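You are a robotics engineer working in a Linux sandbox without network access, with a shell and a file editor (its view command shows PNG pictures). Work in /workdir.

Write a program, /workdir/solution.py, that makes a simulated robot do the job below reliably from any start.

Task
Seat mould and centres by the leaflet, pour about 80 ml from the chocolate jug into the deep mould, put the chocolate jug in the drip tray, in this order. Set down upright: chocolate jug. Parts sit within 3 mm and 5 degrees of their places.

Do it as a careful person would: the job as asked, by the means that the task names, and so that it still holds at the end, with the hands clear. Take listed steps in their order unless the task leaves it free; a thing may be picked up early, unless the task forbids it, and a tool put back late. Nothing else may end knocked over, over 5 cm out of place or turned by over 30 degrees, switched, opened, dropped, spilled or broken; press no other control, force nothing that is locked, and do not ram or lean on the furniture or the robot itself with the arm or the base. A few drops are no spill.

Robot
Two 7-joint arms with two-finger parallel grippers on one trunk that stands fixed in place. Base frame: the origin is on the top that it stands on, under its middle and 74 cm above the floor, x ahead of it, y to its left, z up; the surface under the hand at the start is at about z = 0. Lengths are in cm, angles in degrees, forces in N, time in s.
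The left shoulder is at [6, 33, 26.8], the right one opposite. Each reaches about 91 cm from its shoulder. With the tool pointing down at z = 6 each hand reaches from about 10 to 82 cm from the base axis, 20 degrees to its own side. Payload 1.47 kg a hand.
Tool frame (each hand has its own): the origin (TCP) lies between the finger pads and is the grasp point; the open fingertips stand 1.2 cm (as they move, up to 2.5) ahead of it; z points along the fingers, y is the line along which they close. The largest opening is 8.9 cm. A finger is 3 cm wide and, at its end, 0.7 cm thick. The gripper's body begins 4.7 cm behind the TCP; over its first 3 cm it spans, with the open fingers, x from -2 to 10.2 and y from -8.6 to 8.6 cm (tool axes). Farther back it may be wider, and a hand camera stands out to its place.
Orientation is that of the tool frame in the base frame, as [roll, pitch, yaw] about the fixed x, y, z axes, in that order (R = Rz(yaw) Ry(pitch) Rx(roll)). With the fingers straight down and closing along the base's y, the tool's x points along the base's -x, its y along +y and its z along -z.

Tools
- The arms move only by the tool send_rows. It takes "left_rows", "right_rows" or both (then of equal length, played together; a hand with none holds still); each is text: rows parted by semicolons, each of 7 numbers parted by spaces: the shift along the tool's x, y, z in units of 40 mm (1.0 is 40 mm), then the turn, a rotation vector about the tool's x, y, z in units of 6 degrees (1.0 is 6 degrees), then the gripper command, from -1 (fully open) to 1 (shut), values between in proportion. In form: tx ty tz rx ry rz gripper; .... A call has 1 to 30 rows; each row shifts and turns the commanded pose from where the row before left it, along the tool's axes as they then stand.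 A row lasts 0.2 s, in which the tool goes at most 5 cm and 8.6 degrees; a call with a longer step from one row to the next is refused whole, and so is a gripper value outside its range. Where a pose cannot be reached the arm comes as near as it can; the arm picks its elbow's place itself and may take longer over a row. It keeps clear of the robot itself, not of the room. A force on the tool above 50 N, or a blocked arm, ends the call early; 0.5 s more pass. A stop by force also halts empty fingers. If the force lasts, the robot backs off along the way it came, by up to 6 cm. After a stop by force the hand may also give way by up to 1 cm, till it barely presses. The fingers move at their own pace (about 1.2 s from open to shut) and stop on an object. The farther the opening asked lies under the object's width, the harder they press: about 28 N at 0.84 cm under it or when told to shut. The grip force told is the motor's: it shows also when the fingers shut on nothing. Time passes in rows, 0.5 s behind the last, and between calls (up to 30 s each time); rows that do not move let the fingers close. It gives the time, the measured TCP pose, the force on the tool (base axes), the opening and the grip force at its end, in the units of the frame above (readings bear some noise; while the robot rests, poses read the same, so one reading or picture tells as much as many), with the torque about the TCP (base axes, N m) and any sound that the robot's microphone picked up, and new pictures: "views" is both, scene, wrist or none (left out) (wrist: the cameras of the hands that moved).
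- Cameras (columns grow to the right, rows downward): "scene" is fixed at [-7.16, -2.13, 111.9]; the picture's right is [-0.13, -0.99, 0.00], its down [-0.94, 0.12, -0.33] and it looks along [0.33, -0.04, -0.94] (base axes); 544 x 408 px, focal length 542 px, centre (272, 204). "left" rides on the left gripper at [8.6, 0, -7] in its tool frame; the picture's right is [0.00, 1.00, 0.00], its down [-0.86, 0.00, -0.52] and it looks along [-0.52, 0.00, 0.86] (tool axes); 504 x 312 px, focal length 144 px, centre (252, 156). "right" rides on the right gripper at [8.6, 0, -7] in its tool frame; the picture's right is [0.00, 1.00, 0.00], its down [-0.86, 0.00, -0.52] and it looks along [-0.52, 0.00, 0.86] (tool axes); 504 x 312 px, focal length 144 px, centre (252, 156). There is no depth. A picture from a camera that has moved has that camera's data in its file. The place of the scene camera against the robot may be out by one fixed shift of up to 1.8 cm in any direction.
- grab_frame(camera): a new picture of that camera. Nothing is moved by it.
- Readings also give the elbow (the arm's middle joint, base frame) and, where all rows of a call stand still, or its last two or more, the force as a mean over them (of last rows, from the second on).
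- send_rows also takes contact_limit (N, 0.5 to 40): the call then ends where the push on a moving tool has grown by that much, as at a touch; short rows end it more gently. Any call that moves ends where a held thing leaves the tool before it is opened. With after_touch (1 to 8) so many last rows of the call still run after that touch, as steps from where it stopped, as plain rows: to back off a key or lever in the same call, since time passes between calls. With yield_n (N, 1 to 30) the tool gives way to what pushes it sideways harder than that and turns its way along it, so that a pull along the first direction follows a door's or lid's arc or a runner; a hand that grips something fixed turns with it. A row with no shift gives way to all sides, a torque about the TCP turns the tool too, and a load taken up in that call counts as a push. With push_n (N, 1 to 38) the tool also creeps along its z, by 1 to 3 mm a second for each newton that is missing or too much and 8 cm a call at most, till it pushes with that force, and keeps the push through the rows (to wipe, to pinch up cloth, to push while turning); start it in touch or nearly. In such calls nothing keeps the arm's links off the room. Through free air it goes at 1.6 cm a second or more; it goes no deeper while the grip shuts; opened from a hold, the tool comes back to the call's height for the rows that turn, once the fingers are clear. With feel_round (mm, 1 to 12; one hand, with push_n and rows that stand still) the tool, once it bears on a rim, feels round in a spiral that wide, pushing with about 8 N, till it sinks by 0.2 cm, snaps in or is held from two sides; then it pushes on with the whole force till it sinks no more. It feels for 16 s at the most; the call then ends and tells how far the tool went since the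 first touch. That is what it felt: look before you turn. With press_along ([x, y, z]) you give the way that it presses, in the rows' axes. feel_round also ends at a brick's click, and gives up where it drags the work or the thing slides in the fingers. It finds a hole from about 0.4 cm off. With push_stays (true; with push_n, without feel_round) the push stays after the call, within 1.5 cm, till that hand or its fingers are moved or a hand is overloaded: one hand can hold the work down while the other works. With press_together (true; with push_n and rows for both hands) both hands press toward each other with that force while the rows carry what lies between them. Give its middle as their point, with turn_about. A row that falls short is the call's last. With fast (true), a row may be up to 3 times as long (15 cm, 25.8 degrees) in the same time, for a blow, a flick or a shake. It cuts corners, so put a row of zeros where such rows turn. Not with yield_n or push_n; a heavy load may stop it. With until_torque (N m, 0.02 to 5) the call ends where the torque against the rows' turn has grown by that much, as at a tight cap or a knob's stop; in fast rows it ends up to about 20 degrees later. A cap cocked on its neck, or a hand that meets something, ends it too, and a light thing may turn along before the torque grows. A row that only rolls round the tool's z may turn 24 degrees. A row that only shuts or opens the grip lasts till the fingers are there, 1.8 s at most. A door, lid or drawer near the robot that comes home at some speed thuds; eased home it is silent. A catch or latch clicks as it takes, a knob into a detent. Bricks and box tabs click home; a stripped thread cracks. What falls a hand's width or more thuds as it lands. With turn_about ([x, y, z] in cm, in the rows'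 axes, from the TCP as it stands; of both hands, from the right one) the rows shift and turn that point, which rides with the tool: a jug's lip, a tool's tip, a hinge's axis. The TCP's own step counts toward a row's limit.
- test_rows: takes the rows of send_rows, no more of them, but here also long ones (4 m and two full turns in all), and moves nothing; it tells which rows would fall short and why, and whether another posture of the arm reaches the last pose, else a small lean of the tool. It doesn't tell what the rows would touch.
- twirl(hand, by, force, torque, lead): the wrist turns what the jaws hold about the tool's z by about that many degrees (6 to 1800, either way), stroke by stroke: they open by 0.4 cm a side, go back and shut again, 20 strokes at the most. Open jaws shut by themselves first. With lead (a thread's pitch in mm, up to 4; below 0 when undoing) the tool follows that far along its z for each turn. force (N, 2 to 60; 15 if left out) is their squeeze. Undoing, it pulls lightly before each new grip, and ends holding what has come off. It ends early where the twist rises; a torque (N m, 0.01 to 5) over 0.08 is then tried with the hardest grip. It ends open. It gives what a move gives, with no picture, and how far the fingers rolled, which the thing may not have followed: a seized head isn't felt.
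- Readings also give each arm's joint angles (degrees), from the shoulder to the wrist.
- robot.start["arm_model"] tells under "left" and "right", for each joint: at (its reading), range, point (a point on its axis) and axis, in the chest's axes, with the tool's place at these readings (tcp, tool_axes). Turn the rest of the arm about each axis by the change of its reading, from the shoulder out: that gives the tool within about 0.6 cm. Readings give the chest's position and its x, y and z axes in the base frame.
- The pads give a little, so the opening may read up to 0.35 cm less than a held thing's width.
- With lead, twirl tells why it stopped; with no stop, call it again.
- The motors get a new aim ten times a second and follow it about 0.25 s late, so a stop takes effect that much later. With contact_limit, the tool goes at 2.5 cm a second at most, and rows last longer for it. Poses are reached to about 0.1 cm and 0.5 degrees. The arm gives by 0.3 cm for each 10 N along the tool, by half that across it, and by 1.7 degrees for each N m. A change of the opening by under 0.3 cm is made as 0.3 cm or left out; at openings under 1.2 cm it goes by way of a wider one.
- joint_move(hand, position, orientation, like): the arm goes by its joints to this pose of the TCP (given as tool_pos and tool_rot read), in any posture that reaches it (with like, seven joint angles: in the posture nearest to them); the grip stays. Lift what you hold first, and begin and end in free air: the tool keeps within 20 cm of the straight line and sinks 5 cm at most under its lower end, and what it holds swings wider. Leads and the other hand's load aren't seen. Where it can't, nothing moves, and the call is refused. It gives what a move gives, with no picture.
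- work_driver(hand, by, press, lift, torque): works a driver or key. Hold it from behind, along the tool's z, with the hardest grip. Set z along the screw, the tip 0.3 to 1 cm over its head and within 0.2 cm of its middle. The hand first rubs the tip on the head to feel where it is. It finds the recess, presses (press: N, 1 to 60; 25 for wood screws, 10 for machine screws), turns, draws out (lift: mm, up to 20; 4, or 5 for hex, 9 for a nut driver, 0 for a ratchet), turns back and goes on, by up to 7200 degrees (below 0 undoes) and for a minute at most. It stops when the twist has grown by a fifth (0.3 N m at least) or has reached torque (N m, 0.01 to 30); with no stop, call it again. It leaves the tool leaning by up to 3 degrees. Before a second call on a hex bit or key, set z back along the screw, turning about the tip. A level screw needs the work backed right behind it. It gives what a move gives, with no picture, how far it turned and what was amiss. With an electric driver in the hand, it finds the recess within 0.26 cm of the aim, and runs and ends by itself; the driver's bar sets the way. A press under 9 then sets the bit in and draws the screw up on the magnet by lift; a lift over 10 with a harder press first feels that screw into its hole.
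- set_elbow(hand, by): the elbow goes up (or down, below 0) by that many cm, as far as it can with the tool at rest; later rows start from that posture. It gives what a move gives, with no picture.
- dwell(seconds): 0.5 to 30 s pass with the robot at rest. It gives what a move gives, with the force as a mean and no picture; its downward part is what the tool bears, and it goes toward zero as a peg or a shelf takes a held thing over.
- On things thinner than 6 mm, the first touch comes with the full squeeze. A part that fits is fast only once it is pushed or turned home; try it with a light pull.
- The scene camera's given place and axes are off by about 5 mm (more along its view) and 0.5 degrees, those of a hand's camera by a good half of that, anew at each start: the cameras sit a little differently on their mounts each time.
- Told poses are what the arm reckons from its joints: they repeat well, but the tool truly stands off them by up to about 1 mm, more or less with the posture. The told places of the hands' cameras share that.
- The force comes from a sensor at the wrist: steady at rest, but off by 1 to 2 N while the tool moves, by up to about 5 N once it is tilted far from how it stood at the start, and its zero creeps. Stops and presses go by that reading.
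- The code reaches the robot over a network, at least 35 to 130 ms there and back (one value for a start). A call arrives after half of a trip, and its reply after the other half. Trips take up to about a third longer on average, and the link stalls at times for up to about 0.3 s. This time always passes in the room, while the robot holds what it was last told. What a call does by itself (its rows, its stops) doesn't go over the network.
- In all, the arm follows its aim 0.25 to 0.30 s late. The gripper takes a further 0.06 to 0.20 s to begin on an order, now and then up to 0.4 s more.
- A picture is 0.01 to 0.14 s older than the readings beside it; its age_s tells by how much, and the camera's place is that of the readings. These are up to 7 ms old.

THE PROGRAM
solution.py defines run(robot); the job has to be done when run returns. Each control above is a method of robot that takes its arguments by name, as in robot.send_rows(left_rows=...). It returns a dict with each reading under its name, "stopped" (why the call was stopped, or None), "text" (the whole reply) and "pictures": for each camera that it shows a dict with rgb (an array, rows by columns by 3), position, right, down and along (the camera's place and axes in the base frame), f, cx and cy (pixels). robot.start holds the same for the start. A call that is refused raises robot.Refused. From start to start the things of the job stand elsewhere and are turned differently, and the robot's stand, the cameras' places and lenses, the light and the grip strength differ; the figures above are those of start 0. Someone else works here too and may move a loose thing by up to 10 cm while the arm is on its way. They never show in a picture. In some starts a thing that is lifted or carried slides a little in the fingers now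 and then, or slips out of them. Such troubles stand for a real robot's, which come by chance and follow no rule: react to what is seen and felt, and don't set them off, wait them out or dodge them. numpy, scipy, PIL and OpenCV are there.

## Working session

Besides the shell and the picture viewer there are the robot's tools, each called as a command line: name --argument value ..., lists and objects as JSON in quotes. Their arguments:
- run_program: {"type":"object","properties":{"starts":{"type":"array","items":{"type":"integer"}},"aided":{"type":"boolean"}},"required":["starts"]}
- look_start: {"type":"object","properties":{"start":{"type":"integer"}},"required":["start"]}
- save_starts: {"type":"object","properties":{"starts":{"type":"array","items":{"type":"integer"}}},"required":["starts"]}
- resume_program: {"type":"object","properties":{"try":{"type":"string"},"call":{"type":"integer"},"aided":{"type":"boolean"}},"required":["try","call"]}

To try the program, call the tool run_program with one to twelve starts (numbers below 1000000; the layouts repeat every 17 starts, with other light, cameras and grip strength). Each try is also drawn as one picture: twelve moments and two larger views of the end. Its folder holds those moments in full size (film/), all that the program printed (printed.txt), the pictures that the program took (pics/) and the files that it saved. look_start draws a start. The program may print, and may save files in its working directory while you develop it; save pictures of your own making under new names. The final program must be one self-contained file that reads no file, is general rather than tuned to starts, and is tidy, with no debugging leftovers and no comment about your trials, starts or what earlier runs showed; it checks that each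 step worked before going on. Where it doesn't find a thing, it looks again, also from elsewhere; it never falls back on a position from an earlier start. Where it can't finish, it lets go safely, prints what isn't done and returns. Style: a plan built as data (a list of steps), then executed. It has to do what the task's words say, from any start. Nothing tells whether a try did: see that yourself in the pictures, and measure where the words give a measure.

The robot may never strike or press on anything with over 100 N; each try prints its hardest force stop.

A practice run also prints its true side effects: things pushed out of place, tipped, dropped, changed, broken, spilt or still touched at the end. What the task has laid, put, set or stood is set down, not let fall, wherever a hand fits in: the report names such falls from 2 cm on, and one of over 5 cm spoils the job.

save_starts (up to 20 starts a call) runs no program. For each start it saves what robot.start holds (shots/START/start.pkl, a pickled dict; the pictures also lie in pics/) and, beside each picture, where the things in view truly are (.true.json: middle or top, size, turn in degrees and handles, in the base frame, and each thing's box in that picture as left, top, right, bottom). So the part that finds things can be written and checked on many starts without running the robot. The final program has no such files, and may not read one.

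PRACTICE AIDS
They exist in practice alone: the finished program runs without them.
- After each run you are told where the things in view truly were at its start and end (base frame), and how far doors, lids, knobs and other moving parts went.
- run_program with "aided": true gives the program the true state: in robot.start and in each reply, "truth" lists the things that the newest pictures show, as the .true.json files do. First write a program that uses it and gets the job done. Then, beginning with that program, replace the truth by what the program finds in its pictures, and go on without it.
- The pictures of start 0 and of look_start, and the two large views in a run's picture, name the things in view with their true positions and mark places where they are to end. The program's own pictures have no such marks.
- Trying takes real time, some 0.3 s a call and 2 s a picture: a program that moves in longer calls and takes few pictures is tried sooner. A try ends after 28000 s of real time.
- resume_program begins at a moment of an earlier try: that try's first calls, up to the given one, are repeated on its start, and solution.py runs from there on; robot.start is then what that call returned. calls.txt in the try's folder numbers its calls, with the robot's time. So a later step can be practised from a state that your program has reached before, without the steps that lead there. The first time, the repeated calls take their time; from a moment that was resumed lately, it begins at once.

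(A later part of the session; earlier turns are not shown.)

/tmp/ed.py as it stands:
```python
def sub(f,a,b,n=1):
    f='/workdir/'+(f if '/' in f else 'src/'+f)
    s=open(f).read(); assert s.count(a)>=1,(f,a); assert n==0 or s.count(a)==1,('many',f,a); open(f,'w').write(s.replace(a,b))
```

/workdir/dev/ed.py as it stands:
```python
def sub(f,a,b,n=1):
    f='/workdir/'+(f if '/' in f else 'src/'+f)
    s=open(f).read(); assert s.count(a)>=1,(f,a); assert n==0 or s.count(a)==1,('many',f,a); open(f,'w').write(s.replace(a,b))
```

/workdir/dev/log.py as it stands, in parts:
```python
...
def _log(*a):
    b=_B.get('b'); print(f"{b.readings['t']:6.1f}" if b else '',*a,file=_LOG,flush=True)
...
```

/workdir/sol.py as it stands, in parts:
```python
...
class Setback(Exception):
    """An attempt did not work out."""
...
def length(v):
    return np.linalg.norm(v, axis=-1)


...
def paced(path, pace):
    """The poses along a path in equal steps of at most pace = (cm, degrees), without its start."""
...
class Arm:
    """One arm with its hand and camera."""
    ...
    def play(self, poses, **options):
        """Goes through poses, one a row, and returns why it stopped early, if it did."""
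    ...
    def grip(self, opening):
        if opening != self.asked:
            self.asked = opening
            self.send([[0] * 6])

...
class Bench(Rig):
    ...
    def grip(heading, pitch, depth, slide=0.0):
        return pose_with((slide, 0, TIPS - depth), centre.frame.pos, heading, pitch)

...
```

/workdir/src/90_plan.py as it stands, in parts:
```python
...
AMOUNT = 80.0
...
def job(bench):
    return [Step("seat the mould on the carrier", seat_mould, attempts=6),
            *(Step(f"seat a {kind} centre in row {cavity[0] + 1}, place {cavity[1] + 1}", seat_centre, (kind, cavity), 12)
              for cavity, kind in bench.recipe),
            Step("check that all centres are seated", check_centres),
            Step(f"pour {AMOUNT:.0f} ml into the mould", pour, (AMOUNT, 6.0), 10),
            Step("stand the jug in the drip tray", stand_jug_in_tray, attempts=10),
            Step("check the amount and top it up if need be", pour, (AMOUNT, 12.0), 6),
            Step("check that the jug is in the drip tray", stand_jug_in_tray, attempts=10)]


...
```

```bash
cd /workdir && awk '$1>728 && $1<905' runs/045_start345/log.txt | grep -v "look [0-9]" | cut -c1-175 | head -120
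```

```text
 728.9   #407 send_ r [51.87  0.17 10.13] h10 p25 q o5.61 g22.0 F[0.1, 0.9, -1.1]   play<escort<travel
 728.9     sight s0.68/146 [51.86  0.08  3.46] t0 moved[0.03 0.1  0.05] true [50.2  0.   7.7] t0
 731.5   #409 send_ r [48.58  0.37 10.32] h-6 p25 q o5.61 g21.9 F[0.2, 0.4, -1.1]   play<escort<travel
 731.5     sight s0.66/142 [48.51  0.3   3.61] t0 moved[0.04 0.07 0.01] true [46.9  0.7  7.9] t0
 733.9   #411 send_ r [45.34  0.58 10.51] h-21 p25 q o5.61 g21.5 F[0.1, 0.4, -0.9]   play<escort<travel
 733.9     sight s0.66/139 [45.31  0.52  3.87] t0 moved[0.1  0.06 0.08] true [43.8  1.3  8.1] t0
 736.3   #413 send_ r [41.99  0.77 10.76] h-37 p25 q o5.61 g21.1 F[0.2, 0.3, -0.9]   play<escort<travel
 736.3     sight s0.67/136 [41.89  0.78  4.08] t0 moved[0.1  0.1  0.05] true [40.7  1.9  8.3] t0
 738.9   #415 send_ r [38.65  0.94 10.81] h-53 p24 q o5.61 g21.7 F[0.0, 0.4, -1.0]   play<escort<travel
 738.9     sight s0.60/136 [38.56  0.96  4.16] t0 moved[0.11 0.04 0.08] true [37.7  2.4  8.4] t0
 740.4   #417 send_ r [37.69  1.03 10.89] h-57 p25 q o5.61 g21.7 F[0.0, 0.3, -1.2]   play<escort<travel
 740.4     sight s0.58/136 [37.63  1.    4.27] t0 moved[0.12 0.02 0.1 ] true [36.9  2.5  8.4] t0
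 740.4     fit mould [115] s0.88/135 [ 48.08 -14.84   0.55] y-14.8 t0.0 moved[0.04 0.   0.  ] true [ 48.1 -14.8   1.5] y-15.0 t0 d[-0.02 -0.04]
 740.4     tilt_keeping 60.449610553415155
 740.4     tilt_keeping 85.18545167963389
 740.4     fit carrier [116] s1.00/64 [ 48.07 -14.89   0.  ] y165.8 t0.0 moved[ 0.1  -0.07  0.  ] true [ 48.  -14.9   0.7] y-15.0 t0 d[0.07 0.01]
 742.1   #421 send_ r [37.8   0.94 10.92] h-57 p24 q o5.61 g21.2 F[0.0, 0.2, -0.9]   play<follow<line
 743.9   #422 send_ r [38.42 -0.07 11.41] h-57 p12 q o5.61 g21.7 F[-0.2, 0.5, -1.4]   play<escort<tip_jug
 743.9     sight s0.71/146 [37.52  1.18  4.93] t13 moved[0.13 0.03 0.05] true [37.3  1.9  9.4] t13
 746.6   #424 send_ r [40.6  -3.28 11.43] h-57 p4 q o5.61 g22.1 F[-0.4, 0.7, -1.7]   play<escort<tip_jug
 746.6     sight s0.71/134 [39.24 -1.28  5.24] t21 moved[0.13 0.03 0.07] true [39.4 -1.2  9.8] t21
 749.0   #426 send_ r [42.71 -6.5  11.45] h-57 p-4 q o5.61 g21.7 F[-0.3, 0.6, -1.8]   play<escort<tip_jug
 749.0     sight s0.70/142 [40.91 -3.78  5.59] t28 moved[0.14 0.08 0.01] true [41.4 -4.2 10.1] t28
 751.7   #428 send_ r [44.88 -9.78 11.2 ] h-56 p-11 q o5.61 g21.6 F[-0.3, 1.0, -2.0]   play<escort<tip_jug
 751.7     sight s0.70/149 [42.61 -6.36  5.77] t36 moved[ 0.08  0.19 -0.02] true [43.4 -7.3 10.2] t35
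 754.1   #430 send_ r [ 46.15 -11.65  10.7 ] h-56 p-24 q o5.61 g21.7 F[-0.5, 0.8, -2.3]   play<escort<tip_jug
 754.1     sight s0.72/134 [43.19 -7.28  6.41] t49 moved[0.03 0.21 0.06] true [44.6 -9.1 10.3] t47
 755.7   #432 dwell r [ 46.14 -11.66  10.7 ] h-56 p-24 q o5.61 g21.3 F[-0.6, 0.8, -2.2]   
 755.7     sight s0.71/134 [43.19 -7.28  6.4 ] t49 moved[0.03 0.22 0.06] true [44.6 -9.1 10.3] t47
 757.4   #434 dwell r [ 46.14 -11.66  10.7 ] h-56 p-24 q o5.61 g21.5 F[-0.6, 0.8, -2.3]   
 757.4     sight s0.70/134 [43.19 -7.28  6.39] t49 moved[0.03 0.22 0.06] true [44.6 -9.1 10.3] t47
 758.5   #436 send_ r [ 46.15 -11.65  11.56] h-56 p-24 q o5.61 g21.5 F[-0.5, 1.0, -2.2]   play<follow<line
 762.5   #437 send_ r [37.75  0.96 11.13] h-57 p25 q o5.61 g21.7 F[0.0, 0.2, -1.1]   play<follow<line
 762.5 SETBACK the jug has slid in the hand
 762.5     sight s0.62/136 [37.65  1.07  4.4 ] t1 moved[ 0.   -0.09  0.08] true [36.9  2.4  8.6] t2
 764.8   #439 send_ r [37.88  0.94  9.27] h-57 p25 q o5.61 g21.8 F[-0.1, 0.4, -1.1]   play<escort<travel
 764.8     sight s0.63/135 [37.72  1.07  2.55] t0 moved[0.01 0.01 0.  ] true [37.   2.4  6.8] t2
 768.4   #441 send_ r [37.87  1.03  6.69] h-57 p25 q o5.61 g20.8 F[0.1, 0.2, -1.0] stopped in row 13 (right hand): TOUCH  play<feel<lower
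 768.4     sight s0.58/138 [37.82  1.03  0.07] t0 moved[ 0.11 -0.12  0.1 ] true [37.   2.5  4.3] t0
 770.2   #443 send_ r [37.82  1.02  6.72] h-57 p25 q o8.84 g0.1 F[0.1, 0.4, 0.8]   grip<let_go<set_down
 772.6   #444 send_ r [37.82  1.04 13.72] h-57 p25 q o8.84 g0.1 F[-0.1, 0.1, 0.8]   play<follow<line
 776.5   #445 joint r [42.39  0.38 15.32] h-31 p19 q[106, 29, -62, 111, 5, 62, 71] o8.84 g0.1 F[-0.2, 0.4, 1.0]   
 777.9   #446 joint r [35.71  6.68 15.68] h-21 p-4 q[81, 13, -31, 114, 12, 58, 65] o8.84 g0.0 F[-0.2, 0.7, 0.2]   
 780.0   #447 joint r [27.12  0.26 14.86] h48 p-3 q[17, -8, 37, 138, 16, 52, -5] o8.84 g0.0 F[0.0, 0.7, 0.1]   
 781.3   #448 joint r [32.83 -4.34 15.39] h47 p10 q[-9, -26, 55, 147, 32, 42, -24] o8.84 g0.1 F[-0.1, 0.9, 0.2]   
 781.3     fit jug [127] s0.84/160 [37.97  0.99  0.07] y-56.9 t0.0 moved[-0.25 -0.04  0.  ] true [37.   2.5  4.3] y122.0 t0 d[ 0.97 -1.51]
 781.3     fit jug [127] s0.82/160 [37.97  0.98  0.  ] y-56.9 t0.0 moved[ 0. -0.  0.] true [37.   2.5  4.3] y122.0 t0 d[ 0.97 -1.52]
 781.3     oriented [37.98  1.01  0.  ] -58 true [37.   2.5  4.3] y122.0 t0 d[ 0.98 -1.49]
 783.0   #450 joint r [33.06 -4.3  11.1 ] h47 p10 q[-8, -15, 57, 150, 25, 30, -19] o8.84 g0.1 F[-0.1, 1.0, 0.5]   
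 783.0     contents 99.54588712241376
 784.2   #452 joint r [33.3  -4.04 11.6 ] h47 p2 q[-18, -11, 65, 143, 16, 41, -12] o8.84 g0.1 F[0.1, 1.1, 0.0]   
 784.2     contents 99.54588712241376
 784.2     gauge 99.54588712241376
 785.8   #454 joint r [ 41.37 -17.8   18.13] h23 p10 q[-22, -28, 44, 147, 28, 46, -21] o8.84 g0.1 F[-0.1, 1.0, 0.3]   
 785.8     fit carrier [130] s1.00/88 [ 48.   -14.84   0.  ] y165.7 t0.0 moved[-0.07  0.05  0.  ] true [ 48.  -14.9   0.7] y-15.0 t0 d[-0.    0.06]
 792.6   #456 joint r [35.57  7.34 25.42] h54 p16 q[15, -7, 36, 124, 12, 47, -10] o8.84 g0.1 F[-0.2, 1.0, 0.2]   
 795.3   #457 joint r [ 78.03 -10.87  10.42] h17 p25 q[19, 48, -2, 76, 3, 31, -1] o8.84 g0.0 F[0.2, 0.7, 0.7]   
 795.3     fit tray [131] s1.00/80 [87.69 -7.93  0.  ] y17.2 t0.0 moved[0.03 0.06 0.  ] true [87.8 -7.9  0.4] y17.0 tNone d[-0.11 -0.03]
 802.7   #459 joint r [31.11  2.97 21.06] h58 p-3 q[22, -3, 31, 122, 4, 63, -7] o8.84 g0.1 F[0.0, 0.9, 0.2]   
 804.2   #460 joint r [33.06 -4.32 15.39] h47 p10 q[-8, -25, 55, 147, 31, 42, -24] o8.84 g0.0 F[0.2, 1.0, 0.2]   
 804.2     fit jug [132] s0.83/160 [37.9   1.01  0.  ] y-55.5 t0.0 moved[-0.07  0.    0.  ] true [37.   2.5  4.3] y122.0 t0 d[ 0.9  -1.49]
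 804.2     fit jug [132] s0.77/160 [37.9   0.99  0.  ] y-55.5 t0.0 moved[-0.   -0.02  0.  ] true [37.   2.5  4.3] y122.0 t0 d[ 0.9  -1.51]
 804.2     oriented [37.91  1.01  0.  ] -57 true [37.   2.5  4.3] y122.0 t0 d[ 0.91 -1.49]
 815.1   #462 joint r [37.9   1.02 15.39] h-57 p45 q[84, 23, -23, 108, -31, 77, 133] o8.84 g0.0 F[0.3, -0.3, 1.0]   
 815.9   #463 joint r [37.94  0.96 13.45] h-57 p45 q[84, 25, -22, 109, -30, 75, 134] o8.84 g0.1 F[0.2, -0.3, 1.1]   
 815.9     fit jug [133] s0.85/160 [37.83  0.97 -0.16] y-57.1 t0.0 moved[-0.07 -0.04 -0.16] true [37.   2.5  4.3] y122.0 t0 d[ 0.83 -1.53]
 820.4   #465 send_ r [37.78  0.93  6.4 ] h-57 p45 q o8.84 g0.0 F[0.3, -0.4, 1.3]   play<feel<grip_jug
 820.4     fit jug [134] s0.65/129 [37.81  1.06 -0.18] y-57.1 t0.0 moved[-0.02  0.09 -0.02] true [37.   2.5  4.3] y122.0 t0 d[ 0.81 -1.44]
 821.8   #467 send_ r [37.88  1.03  6.3 ] h-57 p45 q o8.84 g0.0 F[0.4, -0.3, 1.2]   play<feel<grip_jug
 823.7   #468 send_ r [37.85  1.02  6.31] h-57 p45 q o5.56 g21.7 F[0.4, -0.3, 1.2]   grip<grip_jug<take_jug
 823.7     sight s0.79/140 [37.82  0.99 -0.08] t0 moved[ 0.01 -0.07  0.1 ] true [37.   2.5  4.3] t0
 825.2   #470 send_ r [37.8   1.02  9.01] h-57 p45 q o5.56 g21.8 F[0.3, -0.3, -0.8]   play<follow<line
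 827.9   #471 send_ r [37.66  1.03 10.6 ] h-57 p45 q o5.56 g21.8 F[0.4, -0.4, -0.9]   play<escort<travel
 827.9     sight s0.74/141 [37.64  1.    4.17] t0 moved[ 0.01  0.   -0.04] true [36.8  2.5  8.5] t0
 827.9     fit mould [137] s0.85/189 [ 48.07 -14.83   0.55] y-14.6 t0.0 moved[-0.01  0.01  0.  ] true [ 48.1 -14.8   1.5] y-15.0 t0 d[-0.03 -0.03]
 827.9     tilt_keeping 60.449610553415155
 827.9     tilt_keeping 85.18545167963389
 827.9     fit carrier [138] s1.00/93 [ 48.05 -14.89   0.  ] y165.9 t0.0 moved[ 0.05 -0.05  0.  ] true [ 48.  -14.9   0.7] y-15.0 t0 d[0.05 0.01]
 829.3   #475 send_ r [37.69  0.91 10.5 ] h-57 p45 q o5.56 g21.7 F[0.3, -0.2, -1.0]   play<follow<line
 831.0   #476 send_ r [38.28 -0.01 11.15] h-57 p32 q o5.56 g21.6 F[0.1, -0.1, -1.2]   play<escort<tip_jug
 831.0     sight s0.74/140 [37.51  1.17  4.92] t13 moved[0.02 0.02 0.01] true [37.2  1.8  9.5] t13
 833.5   #478 send_ r [40.44 -3.26 11.12] h-57 p24 q o5.56 g22.2 F[0.1, 0.0, -1.4]   play<escort<tip_jug
 833.5     sight s0.68/136 [39.18 -1.34  5.17] t21 moved[0.02 0.05 0.03] true [39.2 -1.3  9.8] t21
 836.2   #480 send_ r [42.54 -6.36 11.24] h-57 p17 q o5.56 g21.8 F[0.1, 0.3, -1.7]   play<escort<tip_jug
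 836.2     sight s0.81/129 [40.76 -3.62  5.62] t28 moved[-0.13  0.23  0.03] true [41.2 -4.2 10. ] t23
 837.9   #482 dwell r [42.53 -6.34 11.25] h-57 p17 q o5.56 g21.5 F[0.0, 0.2, -1.6]   
 837.9     sight s0.80/130 [40.75 -3.6   5.63] t28 moved[-0.13  0.23  0.02] true [41.2 -4.2 10. ] t23
 839.5   #484 dwell r [42.53 -6.34 11.25] h-57 p17 q o5.56 g22.1 F[0.0, 0.3, -1.6]   
 839.5     sight s0.80/130 [40.75 -3.6   5.62] t28 moved[-0.13  0.23  0.02] true [41.2 -4.2 10. ] t23
 840.6   #486 send_ r [42.54 -6.38 12.12] h-57 p17 q o5.56 g21.9 F[0.1, 0.2, -1.7]   play<follow<line
 843.2   #487 send_ r [37.65  0.96 10.75] h-57 p45 q o5.56 g22.0 F[0.0, -0.6, -0.9]   play<follow<line
 843.2 SETBACK the jug has slid in the hand
 843.2     sight s0.78/130 [37.53  1.19  4.22] t0 moved[ 0.01  0.03 -0.03] true [36.8  2.4  8.4] t5
 845.1   #489 send_ r [37.67  0.94  9.08] h-57 p45 q o5.56 g22.1 F[0.2, -0.4, -0.8]   play<escort<travel
 845.1     sight s0.77/129 [37.48  1.14  2.56] t0 moved[-0.02 -0.02  0.01] true [36.8  2.4  6.8] t5
 848.2   #491 send_ r [37.71  1.    6.67] h-57 p45 q o5.56 g21.2 F[0.1, -0.4, -0.8] stopped in row 13 (right hand): TOUCH  play<feel<lower
 848.2     sight s0.85/134 [37.62  1.13  0.17] t0 moved[ 0.04 -0.09  0.03] true [36.8  2.5  4.4] t3
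 849.7   #493 send_ r [37.71  1.    6.62] h-57 p45 q o8.88 g0.0 F[0.1, -0.4, 1.1]   grip<let_go<set_down
 852.3   #494 send_ r [37.67  1.05 14.62] h-57 p45 q o8.88 g0.2 F[0.3, -0.5, 1.1]   play<follow<line
 857.1   #495 joint r [32.63 -4.21 15.37] h47 p10 q[-8, -26, 56, 147, 32, 42, -24] o8.88 g0.0 F[-0.4, 0.6, 0.2]   
 857.1     fit jug [147] s0.79/160 [37.87  0.78  0.17] y-56.5 t0.0 moved[-0.14  0.05  0.  ] true [36.9  2.3  4.3] y123.0 t0 d[ 0.97 -1.52]
 857.1     fit jug [147] s0.74/160 [37.87  0.76  0.  ] y-56.5 t0.0 moved[-0.   -0.02  0.  ] true [36.9  2.3  4.3] y123.0 t0 d[ 0.97 -1.54]
 857.1     oriented [37.89  0.8   0.  ] -54 true [36.9  2.3  4.3] y123.0 t0 d[ 0.99 -1.5 ]
 858.9   #497 joint r [32.88 -4.44 11.09] h47 p10 q[-8, -16, 57, 151, 26, 30, -19] o8.88 g0.0 F[-0.1, 0.5, 0.2]   
 858.9     contents 100.5170665089739
 860.1   #499 joint r [33.15 -4.29 11.55] h47 p2 q[-15, -11, 62, 143, 15, 41, -11] o8.88 g0.1 F[-0.1, 0.4, 0.1]   
 860.1     contents 100.5170665089739
 860.1     gauge 100.5170665089739
 862.2   #501 joint r [ 41.37 -17.68  18.12] h24 p10 q[-22, -27, 44, 147, 27, 46, -21] o8.88 g0.2 F[-0.3, 0.6, 0.2]   
 862.2     fit carrier [150] s1.00/88 [ 47.98 -14.86   0.  ] y165.7 t0.0 moved[-0.07  0.03  0.  ] true [ 48.  -14.9   0.7] y-15.0 t0 d[-0.02  0.04]
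 868.2   #503 joint r [35.51  7.46 25.42] h55 p16 q[16, -7, 35, 124, 12, 46, -10] o8.88 g0.0 F[-0.4, 0.6, -0.1]   
 870.9   #504 joint r [ 78.09 -10.75  10.42] h17 p25 q[18, 48, -2, 75, 2, 31, -1] o8.88 g0.0 F[-0.1, 0.4, 0.5]   
 870.9     fit tray [151] s1.00/80 [87.69 -7.94  0.  ] y17.5 t0.0 moved[-0.   -0.01  0.  ] true [87.8 -7.9  0.4] y17.0 tNone d[-0.11 -0.04]
 877.6   #506 joint r [31.05  2.86 20.99] h58 p-3 q[22, -4, 31, 123, 4, 63, -7] o8.88 g0.1 F[-0.2, 0.3, -0.1]   
 879.7   #507 joint r [32.94 -4.49 15.43] h47 p10 q[-10, -27, 56, 147, 34, 42, -25] o8.88 g0.1 F[-0.3, 0.6, 0.0]   
 879.7     fit jug [152] s0.81/160 [37.88  0.78  0.  ] y-55.2 t0.0 moved[-0.01 -0.02  0.  ] true [36.9  2.3  4.3] y123.0 t0 d[ 0.98 -1.52]
 879.7     fit jug [152] s0.80/160 [37.88  0.78  0.  ] y-55.2 t0.0 moved[ 0. -0.  0.] true [36.9  2.3  4.3] y123.0 t0 d[ 0.98 -1.52]
 879.7     oriented [37.89  0.8   0.  ] -57 true [36.9  2.3  4.3] y123.0 t0 d[ 0.99 -1.5 ]
 889.1   #509 joint r [35.44 -1.83 14.98] h-5 p28 q[-4, -16, 58, 146, -21, 30, 77] o8.88 g0.0 F[-0.1, -0.1, 0.5]   
 891.4   #510 joint r [37.92  0.9  13.52] h-57 p45 q[74, 23, -11, 109, -34, 77, 137] o8.88 g0.1 F[0.0, -0.8, 0.9]   
```

```bash
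cd /workdir && cat src/55_handling.py src/60_mould.py src/62_centres.py
```

```text
# ---------------------------------------------------------------- handling any thing

CARRYING_HEIGHT = 4.2  # of a load's underside: just clear of the centres
JUG_CARRYING_HEIGHT = 2.6  # just clear of the tray, so that the jug goes round the mould
OPENINGS = {"mould": 5.6, "jug": FULL_OPENING, **dict.fromkeys(LOOKS, 3.4)}


def underside(thing, frame):
    return min(frame.out(part.skin(0.4))[:, 2].min() for part in thing.parts)


def holding_at(frame, hold):
    """The pose in which a hand with some hold has its load at a frame."""
    return Pose.of(frame @ hold.inverse())


def aloft(arm, pose):
    """The pose straight above another in which the load is at carrying height."""
    height = JUG_CARRYING_HEIGHT if arm.has_jug else CARRYING_HEIGHT
    return pose.raised(max(height - underside(arm.held, pose.frame @ arm.hold), 1.5))


def check_grip(arm):
    if not arm.is_gripping():
        raise Setback(f"the {arm.held.name} is not in the {arm.hand} hand")


def lift(arm):
    arm.line(aloft(arm, arm.pose), GENTLE)
    check_grip(arm)


def bring(arm, pose):
    """Takes the load to carrying height above a pose."""
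    arm.go(aloft(arm, pose), [pose], STEADY if arm.held.name in LOOKS else GENTLE)
    check_grip(arm)


def lower(arm, pose, force=4.0, leeway=0.8):
    """Lowers the load until it is borne, which has to be at about that pose."""
    light, height = arm.held.name in LOOKS, pose.frame.out(arm.hold.pos)[2]
    touched = arm.feel(pose.raised(-0.03 if light else -0.6), force)
    if arm.has_jug:
        arm.measure_jug()
    if arm.held.frame.pos[2] > height + leeway or not (touched or light):
        raise Setback(f"the {arm.held.name} did not come to rest where it should")


def set_down(arm, pose):
    bring(arm, pose)
    lower(arm, pose, leeway=0.5 if arm.has_jug else 0.8)
    arm.let_go(OPENINGS[arm.held.name])
    arm.withdraw()


def resting_poses(bench, arm, thing, hold, pitch, clearance, twists):
    """A few poses in which a hand could set a thing down on a handy free place, the nearest first."""
    places = [place for place in bench.free_places(thing.frame.pos, clearance, thing)
              if 32 < apart(place, arm.model.shoulder) < 62]
    poses = (pose_with(hold.pos, place, arm.azimuth(place) + twist, pitch)
             for place, twist in itertools.product(places[:90:3], twists))
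    poses = (pose.raised(-underside(thing, pose.frame @ hold)) for pose in poses)
    opening = OPENINGS[thing.name]
    return list(itertools.islice((pose for pose in poses if arm.room([pose.frame], opening, (thing, TABLE)) > TRAVEL_ROOM
                                  and arm.toil(pose, opening, (thing,)) < 2.8), 16))


def handiest(bench, arm, poses):
    """The first of some poses to which the load can be carried without going high; untried ones come first."""
    poses = sorted(poses, key=lambda pose: bench.uses(arm, pose))
    low = (pose for ceiling in (12, 16) for pose in poses if arm.row_way(aloft(arm, pose), [pose], ceiling))
    best = next(low, poses[0])
    bench.note_choice(arm, best)
    return best


def put_back(bench, arm):
    """Sets the load down where it came from; the jug rather right where it is, or else on a free place near by."""
    thing, poses = arm.held, []
    if arm.has_jug:
        arm.measure_jug()
        below = holding_at(Frame.level(at_height(thing.frame.pos, 0), thing.frame.yaw), arm.hold)
        if arm.room([below.frame], touching=(TABLE,)) > 1.2 and arm.toil(below, FULL_OPENING, (thing,), 0.3) < np.inf:
            poses.append(below)
        poses += resting_poses(bench, arm, thing, arm.hold, below.pitch, 7.5, (arm.twist(below), 0))
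    arm.withdraw()
    set_down(arm, handiest(bench, arm, [*poses, holding_at(arm.origin, arm.hold)]))


def recover(bench):
    """After a setback: puts what is still held back where it came from and frees the hands."""
    for arm in bench.arms:
        thing = arm.held
        for _ in range(3):
            if arm.held and arm.is_gripping():
                with suppress(Setback):
                    put_back(bench, arm)
        if arm.held and arm.is_gripping():
            with suppress(Setback):
                arm.feel(arm.pose.raised(-underside(thing, thing.frame) - 0.3), 3.0)
        with suppress(Setback):
            if arm.held:
                arm.let_go(OPENINGS[thing.name])
                rest = bench.floor(thing.frame.pos) + 1 if thing.name in LOOKS else 0.0
                thing.frame = Frame.level(at_height(thing.frame.pos, rest), thing.frame.yaw)
            arm.withdraw()
# ---------------------------------------------------------------- the mould


def mould_grip(mould, turned, pitch):
    """Astride the two long dividers, just short of the middle, with the fingertips on the cavities' floor."""
    heading, slant = mould.yaw + turned, np.radians(pitch)
    height = CAVITY.low + 0.55 * np.cos(slant) + FINGER_WIDTH / 2 * np.sin(slant)
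    place = mould.out(height * Z - 2.15 * toward(turned))
    return pose_with((0, 0, fingertip(OPENINGS["mould"]) - 0.55), place, heading, pitch)


def mould_seat(bench, turned):
    return bench["carrier"].frame @ SEATED @ Frame.level(np.zeros(3), turned)


def mould_is_seated(bench, view):
    mould = bench["mould"]
    if not bench.measure(bench["carrier"], [view]):
        return False
    off = mould_seat(bench, 0).inverse() @ mould.frame
    if apart(off.pos, (0, 0)) > 0.22 or abs(off.pos[2]) > 0.35 or abs(wrap(off.yaw, 180)) > 2 or off.tilt > 2:
        return False
    mould.frame = Frame.level(at_height(mould.frame.pos, CARRIER.high), mould.frame.yaw)
    return True


def mould_ways(bench):
    mould = bench["mould"]
    touching = (mould, bench["carrier"], bench["rest"], TABLE)
    for arm, turned, pitch in itertools.product(bench.arms, (0, 180), (0, 10, 20)):
        grip = mould_grip(mould.frame, turned, pitch)
        toil = arm.toil(grip, OPENINGS["mould"], touching) + pitch / 12
        for seat_turned in (0, 180) if toil < np.inf else ():
            goal = mould_grip(mould_seat(bench, seat_turned), turned, pitch)
            twisting = abs(arm.twist(goal) - arm.twist(grip)) / 100
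            yield toil + arm.toil(goal, OPENINGS["mould"], touching) + twisting, arm, grip, turned, seat_turned


def measure_hold(bench, arm):
    """Looks how the mould sits in the hand."""
    if not bench.measure(arm.held, [arm.look()], FREE, (14, 8, 5, 3, 2)):
        raise Setback("the mould does not sit in the hand as it should")
    arm.take(arm.held)


def seat_mould(bench):
    mould = bench["mould"]
    if mould_is_seated(bench, bench.locate("mould")):
        return
    bench.locate("carrier", 26)
    way = bench.choose(mould_ways(bench))
    if not way:
        raise Setback("the mould is out of reach")
    arm, grip, turned, seat_turned = way
    arm.grip(OPENINGS["mould"])
    arm.go(grip.raised(HOVER + 1), [grip])
    bench.check_place("mould", arm.look())
    grip = mould_grip(mould.frame, turned, grip.pitch)
    if not arm.feel(grip.raised(-0.5), 3.0, 2.4) or arm.frame.pos[2] > grip.pos[2] + 0.5:
        raise Setback("the fingers did not find the cavities' floor")
    arm.rise(0.22, CREEP)
    arm.grip(0.0)
    arm.take(mould)
    lift(arm)
    measure_hold(bench, arm)

    seat_frame = mould_seat(bench, seat_turned)
    bring(arm, holding_at(seat_frame, arm.hold))
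    measure_hold(bench, arm)
    lower(arm, holding_at(seat_frame, arm.hold), 7.0, 1.1)
    arm.let_go(OPENINGS["mould"])
    arm.rise(HOVER, GENTLE)
    if not mould_is_seated(bench, bench.locate("mould")):
        raise Setback("the mould does not sit squarely on the carrier")
# ---------------------------------------------------------------- the centres

PINCHES = {"marshmallow": 1.97, "marzipan": 1.93, "biscuit": 1.92}  # openings that hold a centre and leave no dent
RELEASE = 2.7  # an opening that just frees a centre
TIPS = fingertip(2.0)
HELD_STANDING = np.array([0.0, 0.0, TIPS + 0.3])  # held by its top, so that the fingers stay above the dividers
SEAT_TOLERANCE = 0.16


def seat_miss(bench, centre, cavity):
    """How far a centre is from its place; infinite unless it stands."""
    miss = length(bench["mould"].frame.into(centre.frame.pos) - seat(cavity))
    return miss if centre.frame.tilt < 3 else np.inf


def deliveries(bench, centre, cavity):
    """Ways of taking a standing centre straight to its cavity."""
    mould = bench["mould"]
    for arm in bench.arms:
        goals = []
        for turned in (90, 270, 0, 180):
            goal = pose_with(HELD_STANDING, mould.frame.out(seat(cavity)), mould.frame.yaw + turned)
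            toil = arm.toil(goal, RELEASE, (centre, mould, bench["carrier"])) + 2.0 * (turned % 180 == 0)
            goals.append((toil, arm.twist(goal), turned))
        for turned in range(0, 360, 15) if min(goals)[0] < np.inf else ():
            grip = pose_with(HELD_STANDING, centre.frame.pos, mould.frame.yaw + turned)
            onward, seat_turned = min((toil + abs(twist - arm.twist(grip)) / 200, way) for toil, twist, way in goals)
            toil = arm.toil(grip, RELEASE, (centre,))
            yield toil + onward + 0.4 * (arm is not bench.active), arm, grip, seat_turned


def pinch(bench, arm, centre):
    """Closes the fingers on a centre no farther than it takes to hold it."""
    for opening in np.arange(PINCHES[centre.name], 1.66, -0.05):
        arm.grip(opening)
        bench.dwell(0.5)
        if arm.squeeze() > 0.42:
            middle = arm.frame.out(arm.frame.into(centre.frame.pos) * (1, 0, 1))
            centre.frame = replace(centre.frame, pos=middle)
            arm.take(centre)
            return
        arm.grip(RELEASE)
    raise Setback(f"the {centre.name} centre is not between the fingers")


def pick_centre(bench, arm, centre, grip):
    """Grips a centre, looking before and after, and lifts it."""
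    wide = OPENINGS[centre.name]
    arm.grip(wide if arm.room(frames_of([grip, grip.raised(1.5)]), wide, (centre,)) > 0.3 else RELEASE)
    arm.go(grip.raised(HOVER), [grip])
    found = bench.refit(centre, [arm.look()])
    shift = found.frame.pos - centre.frame.pos
    if found.support < 0.5 or length(shift) > 0.5:
        raise Setback(f"the {centre.name} centre is no longer where it was")
    centre.frame = found.frame
    if arm.feel(grip.moved(shift), 3.0):
        raise Setback(f"a finger met something by the {centre.name} centre")
    see_centre_in_hand(bench, arm, centre)
    pinch(bench, arm, centre)
    lift(arm)


def see_centre_in_hand(bench, arm, centre):
    """Checks that a centre is between the fingers where it is thought to be, and returns the view."""
    view = arm.look()
    found = bench.refit(centre, [view])
    if found.support < 0.25 or abs((found.frame.pos - centre.frame.pos) @ arm.frame.rot[:, 0]) > 0.35:
        raise Setback(f"the {centre.name} centre is not where it should be between the fingers")
    return view


def deliver(bench, centre, cavity, arm, grip, turned):
    """Sets a standing centre into its cavity and measures where it stands there."""
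    mould = bench["mould"]

    def goal():
        return pose_with(arm.hold.pos, mould.frame.out(seat(cavity)), mould.frame.yaw + turned)

    pick_centre(bench, arm, centre, grip)
    bring(arm, goal())
    check_mould(bench, see_centre_in_hand(bench, arm, centre))
    if arm.feel(goal().raised(0.35), 3.0, 1.2):
        raise Setback(f"the {centre.name} centre met something above its cavity")
    arm.settle(goal().raised(0.35))
    lower(arm, goal(), 3.0)
    arm.let_go(RELEASE)
    arm.rise(HOVER, GENTLE)
    view = arm.look()
    check_mould(bench, view)
    centre.frame = Frame.level(at_height(centre.frame.pos, mould.frame.out(seat(cavity))[2]), 0)
    found = bench.refit(centre, [view])
    if found.support < 0.55:
        raise Setback(f"the {centre.name} centre does not stand in its cavity")
    centre.frame = found.frame


def check_mould(bench, view):
    bench.mould_in_doubt = True
    bench.check_place("mould", view, reaches=(4, 2))
    bench.mould_in_doubt = False


def restaging_grips(centre):
    """Grips (cost, pose, pitch) after which a centre, set down at that pitch, stands or else lies as before."""
    axis, lean = centre.frame.rot[:, 2], centre.frame.tilt

    def grip(heading, pitch, depth, slide=0.0):
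        return pose_with((slide, 0, TIPS - depth), centre.frame.pos, heading, pitch)

    if lean < 60:
        for heading in range(0, 360, 15) if lean < 3 else (bearing(axis), bearing(axis) + 180):
            righting = np.degrees(np.arctan2(axis @ toward(heading), axis[2]))
            for pitch, depth in itertools.product((0, -12, 12, -24, 24, 36), (0.2, -0.3)):
                yield abs(pitch) / 30 - depth, grip(heading, pitch, depth), np.clip(pitch + righting, -20, 60)
    if lean >= 60:
        for heading in (bearing(axis), bearing(axis) + 180):
            rise = wrap(np.degrees(np.arctan2(axis[2], axis @ toward(heading))), 180)
            for pitch, depth in ((-10, 0.55), (-10, 0.35), (0, 0.55)):
                upright = pitch + 90 - rise
                if upright < 92:
                    yield upright / 90 - depth, grip(heading, pitch, depth, -0.6), min(upright, 66)
    if lean >= 3:
        for turned, pitch, depth in itertools.product(range(0, 360, 90), (0, -15, 15), (0.5, 0.0, -0.35)):
            if turned % 180 or depth > 0 or lean < 60:
                yield 5 + abs(pitch) / 20 - depth, grip(bearing(axis) + turned, pitch, depth), pitch


def restage(bench, centre):
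    """Moves a centre that cannot be delivered as it is to a free place, and stands it up if the grip allows."""
    ways = [(cost + arm.toil(grip, RELEASE, (centre,)), arm, grip, pitch)
            for cost, grip, pitch in restaging_grips(centre) for arm in bench.arms]
    for _ in range(12):
        way = bench.choose(ways)
        if not way:
            break
        arm, grip, pitch = way
        hold = grip.frame.inverse() @ centre.frame
        goals = resting_poses(bench, arm, centre, hold, pitch, 4.5, (0, 25, -25))
        if goals:
            pick_centre(bench, arm, centre, grip)
            set_down(arm, handiest(bench, arm, goals))
            return
        ways = [way for way in ways if way[1] is not arm or way[3] != pitch]
    raise Setback(f"the {centre.name} centre cannot be gripped where it is")


def seat_centre(bench, kind, cavity):
    if bench.mould_in_doubt:
        refind_mould(bench)
    centre = bench.loose_centre(kind)
    bench.study(centre)
    for _ in range(6):
        way = centre.frame.tilt < 3 and bench.choose(deliveries(bench, centre, cavity))
        if way:
            deliver(bench, centre, cavity, *way)
        else:
            restage(bench, centre)
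            bench.study(centre)
        if seat_miss(bench, centre, cavity) < SEAT_TOLERANCE:
            bench.seated[cavity] = centre
            return
    raise Setback(f"the {kind} centre does not come to stand in its place")


def refind_mould(bench):
    """Finds the mould anew, with the centres that are in it."""
    mould = bench["mould"]
    view = bench.locate("mould")
    if not (mould_is_seated(bench, view) or mould_is_seated(bench, bench.locate("carrier", 26))):
        seat_mould(bench)
    for cavity, centre in bench.seated.items():
        centre.frame = Frame.level(mould.frame.out(seat(cavity)), 0)
    bench.mould_in_doubt = False


def check_centres(bench):
    """Looks at the filled mould from two sides and seats again any centre that has left its place."""
    refind_mould(bench)
    mould = bench["mould"]
    views = [bench.observe(mould.frame.pos + 2 * Z, 18, mould.frame.yaw + turned, 25) for turned in (90, 270)]
    if not bench.measure(mould, views):
        raise Setback("the mould cannot be made out")
    astray = []
    for cavity, kind in bench.recipe:
        centre = bench.seated.get(cavity)
        found = centre and bench.refit(centre, views)
        if found and found.support > 0.5:
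            centre.frame = found.frame
        if not found or found.support <= 0.5 or seat_miss(bench, centre, cavity) > SEAT_TOLERANCE + 0.07:
            astray.append((cavity, kind))
    for cavity, kind in astray:
        bench.seated.pop(cavity, None)
        seat_centre(bench, kind, cavity)
    if astray:
        raise Setback("some centres had to be seated again")
```

```bash
cd /workdir && ./py - <<'E'
from ed import sub
sub('90_plan.py','pour, (AMOUNT, 12.0), 6)','pour, (AMOUNT, 9.0), 6)')
E
cat > dev/dropm.py <<'E'

_follow=Arm.follow
def _followw(self,path,pace):
    if self.held and self.held.name=='mould' and not _B.get('dropped') and length(path[-1,:2]-path[0,:2])>10:
        _B['dropped']=True
        st=self.rig.robot.start; n=int(round(abs(st['left_tool_pos'][0]*100+st['right_tool_pos'][1]*100)))
        f=[0.1,0.35,0.55,0.7,0.85,0.95][n%6]; poses=paced(path,pace); print('DROP at',f); _log('DROP',f)
        self.play(poses[:max(1,int(f*len(poses)))]); self.grip(6.0); self.grip(0.0)
        raise Setback('the held thing left the tool')
    _follow(self,path,pace)
Arm.follow=_followw
_B['stop']='centre in row'
E
cat dev/log.py dev/dropm.py > /tmp/x.py; ./build.sh /tmp/x.py
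```

```text
(no output)
```

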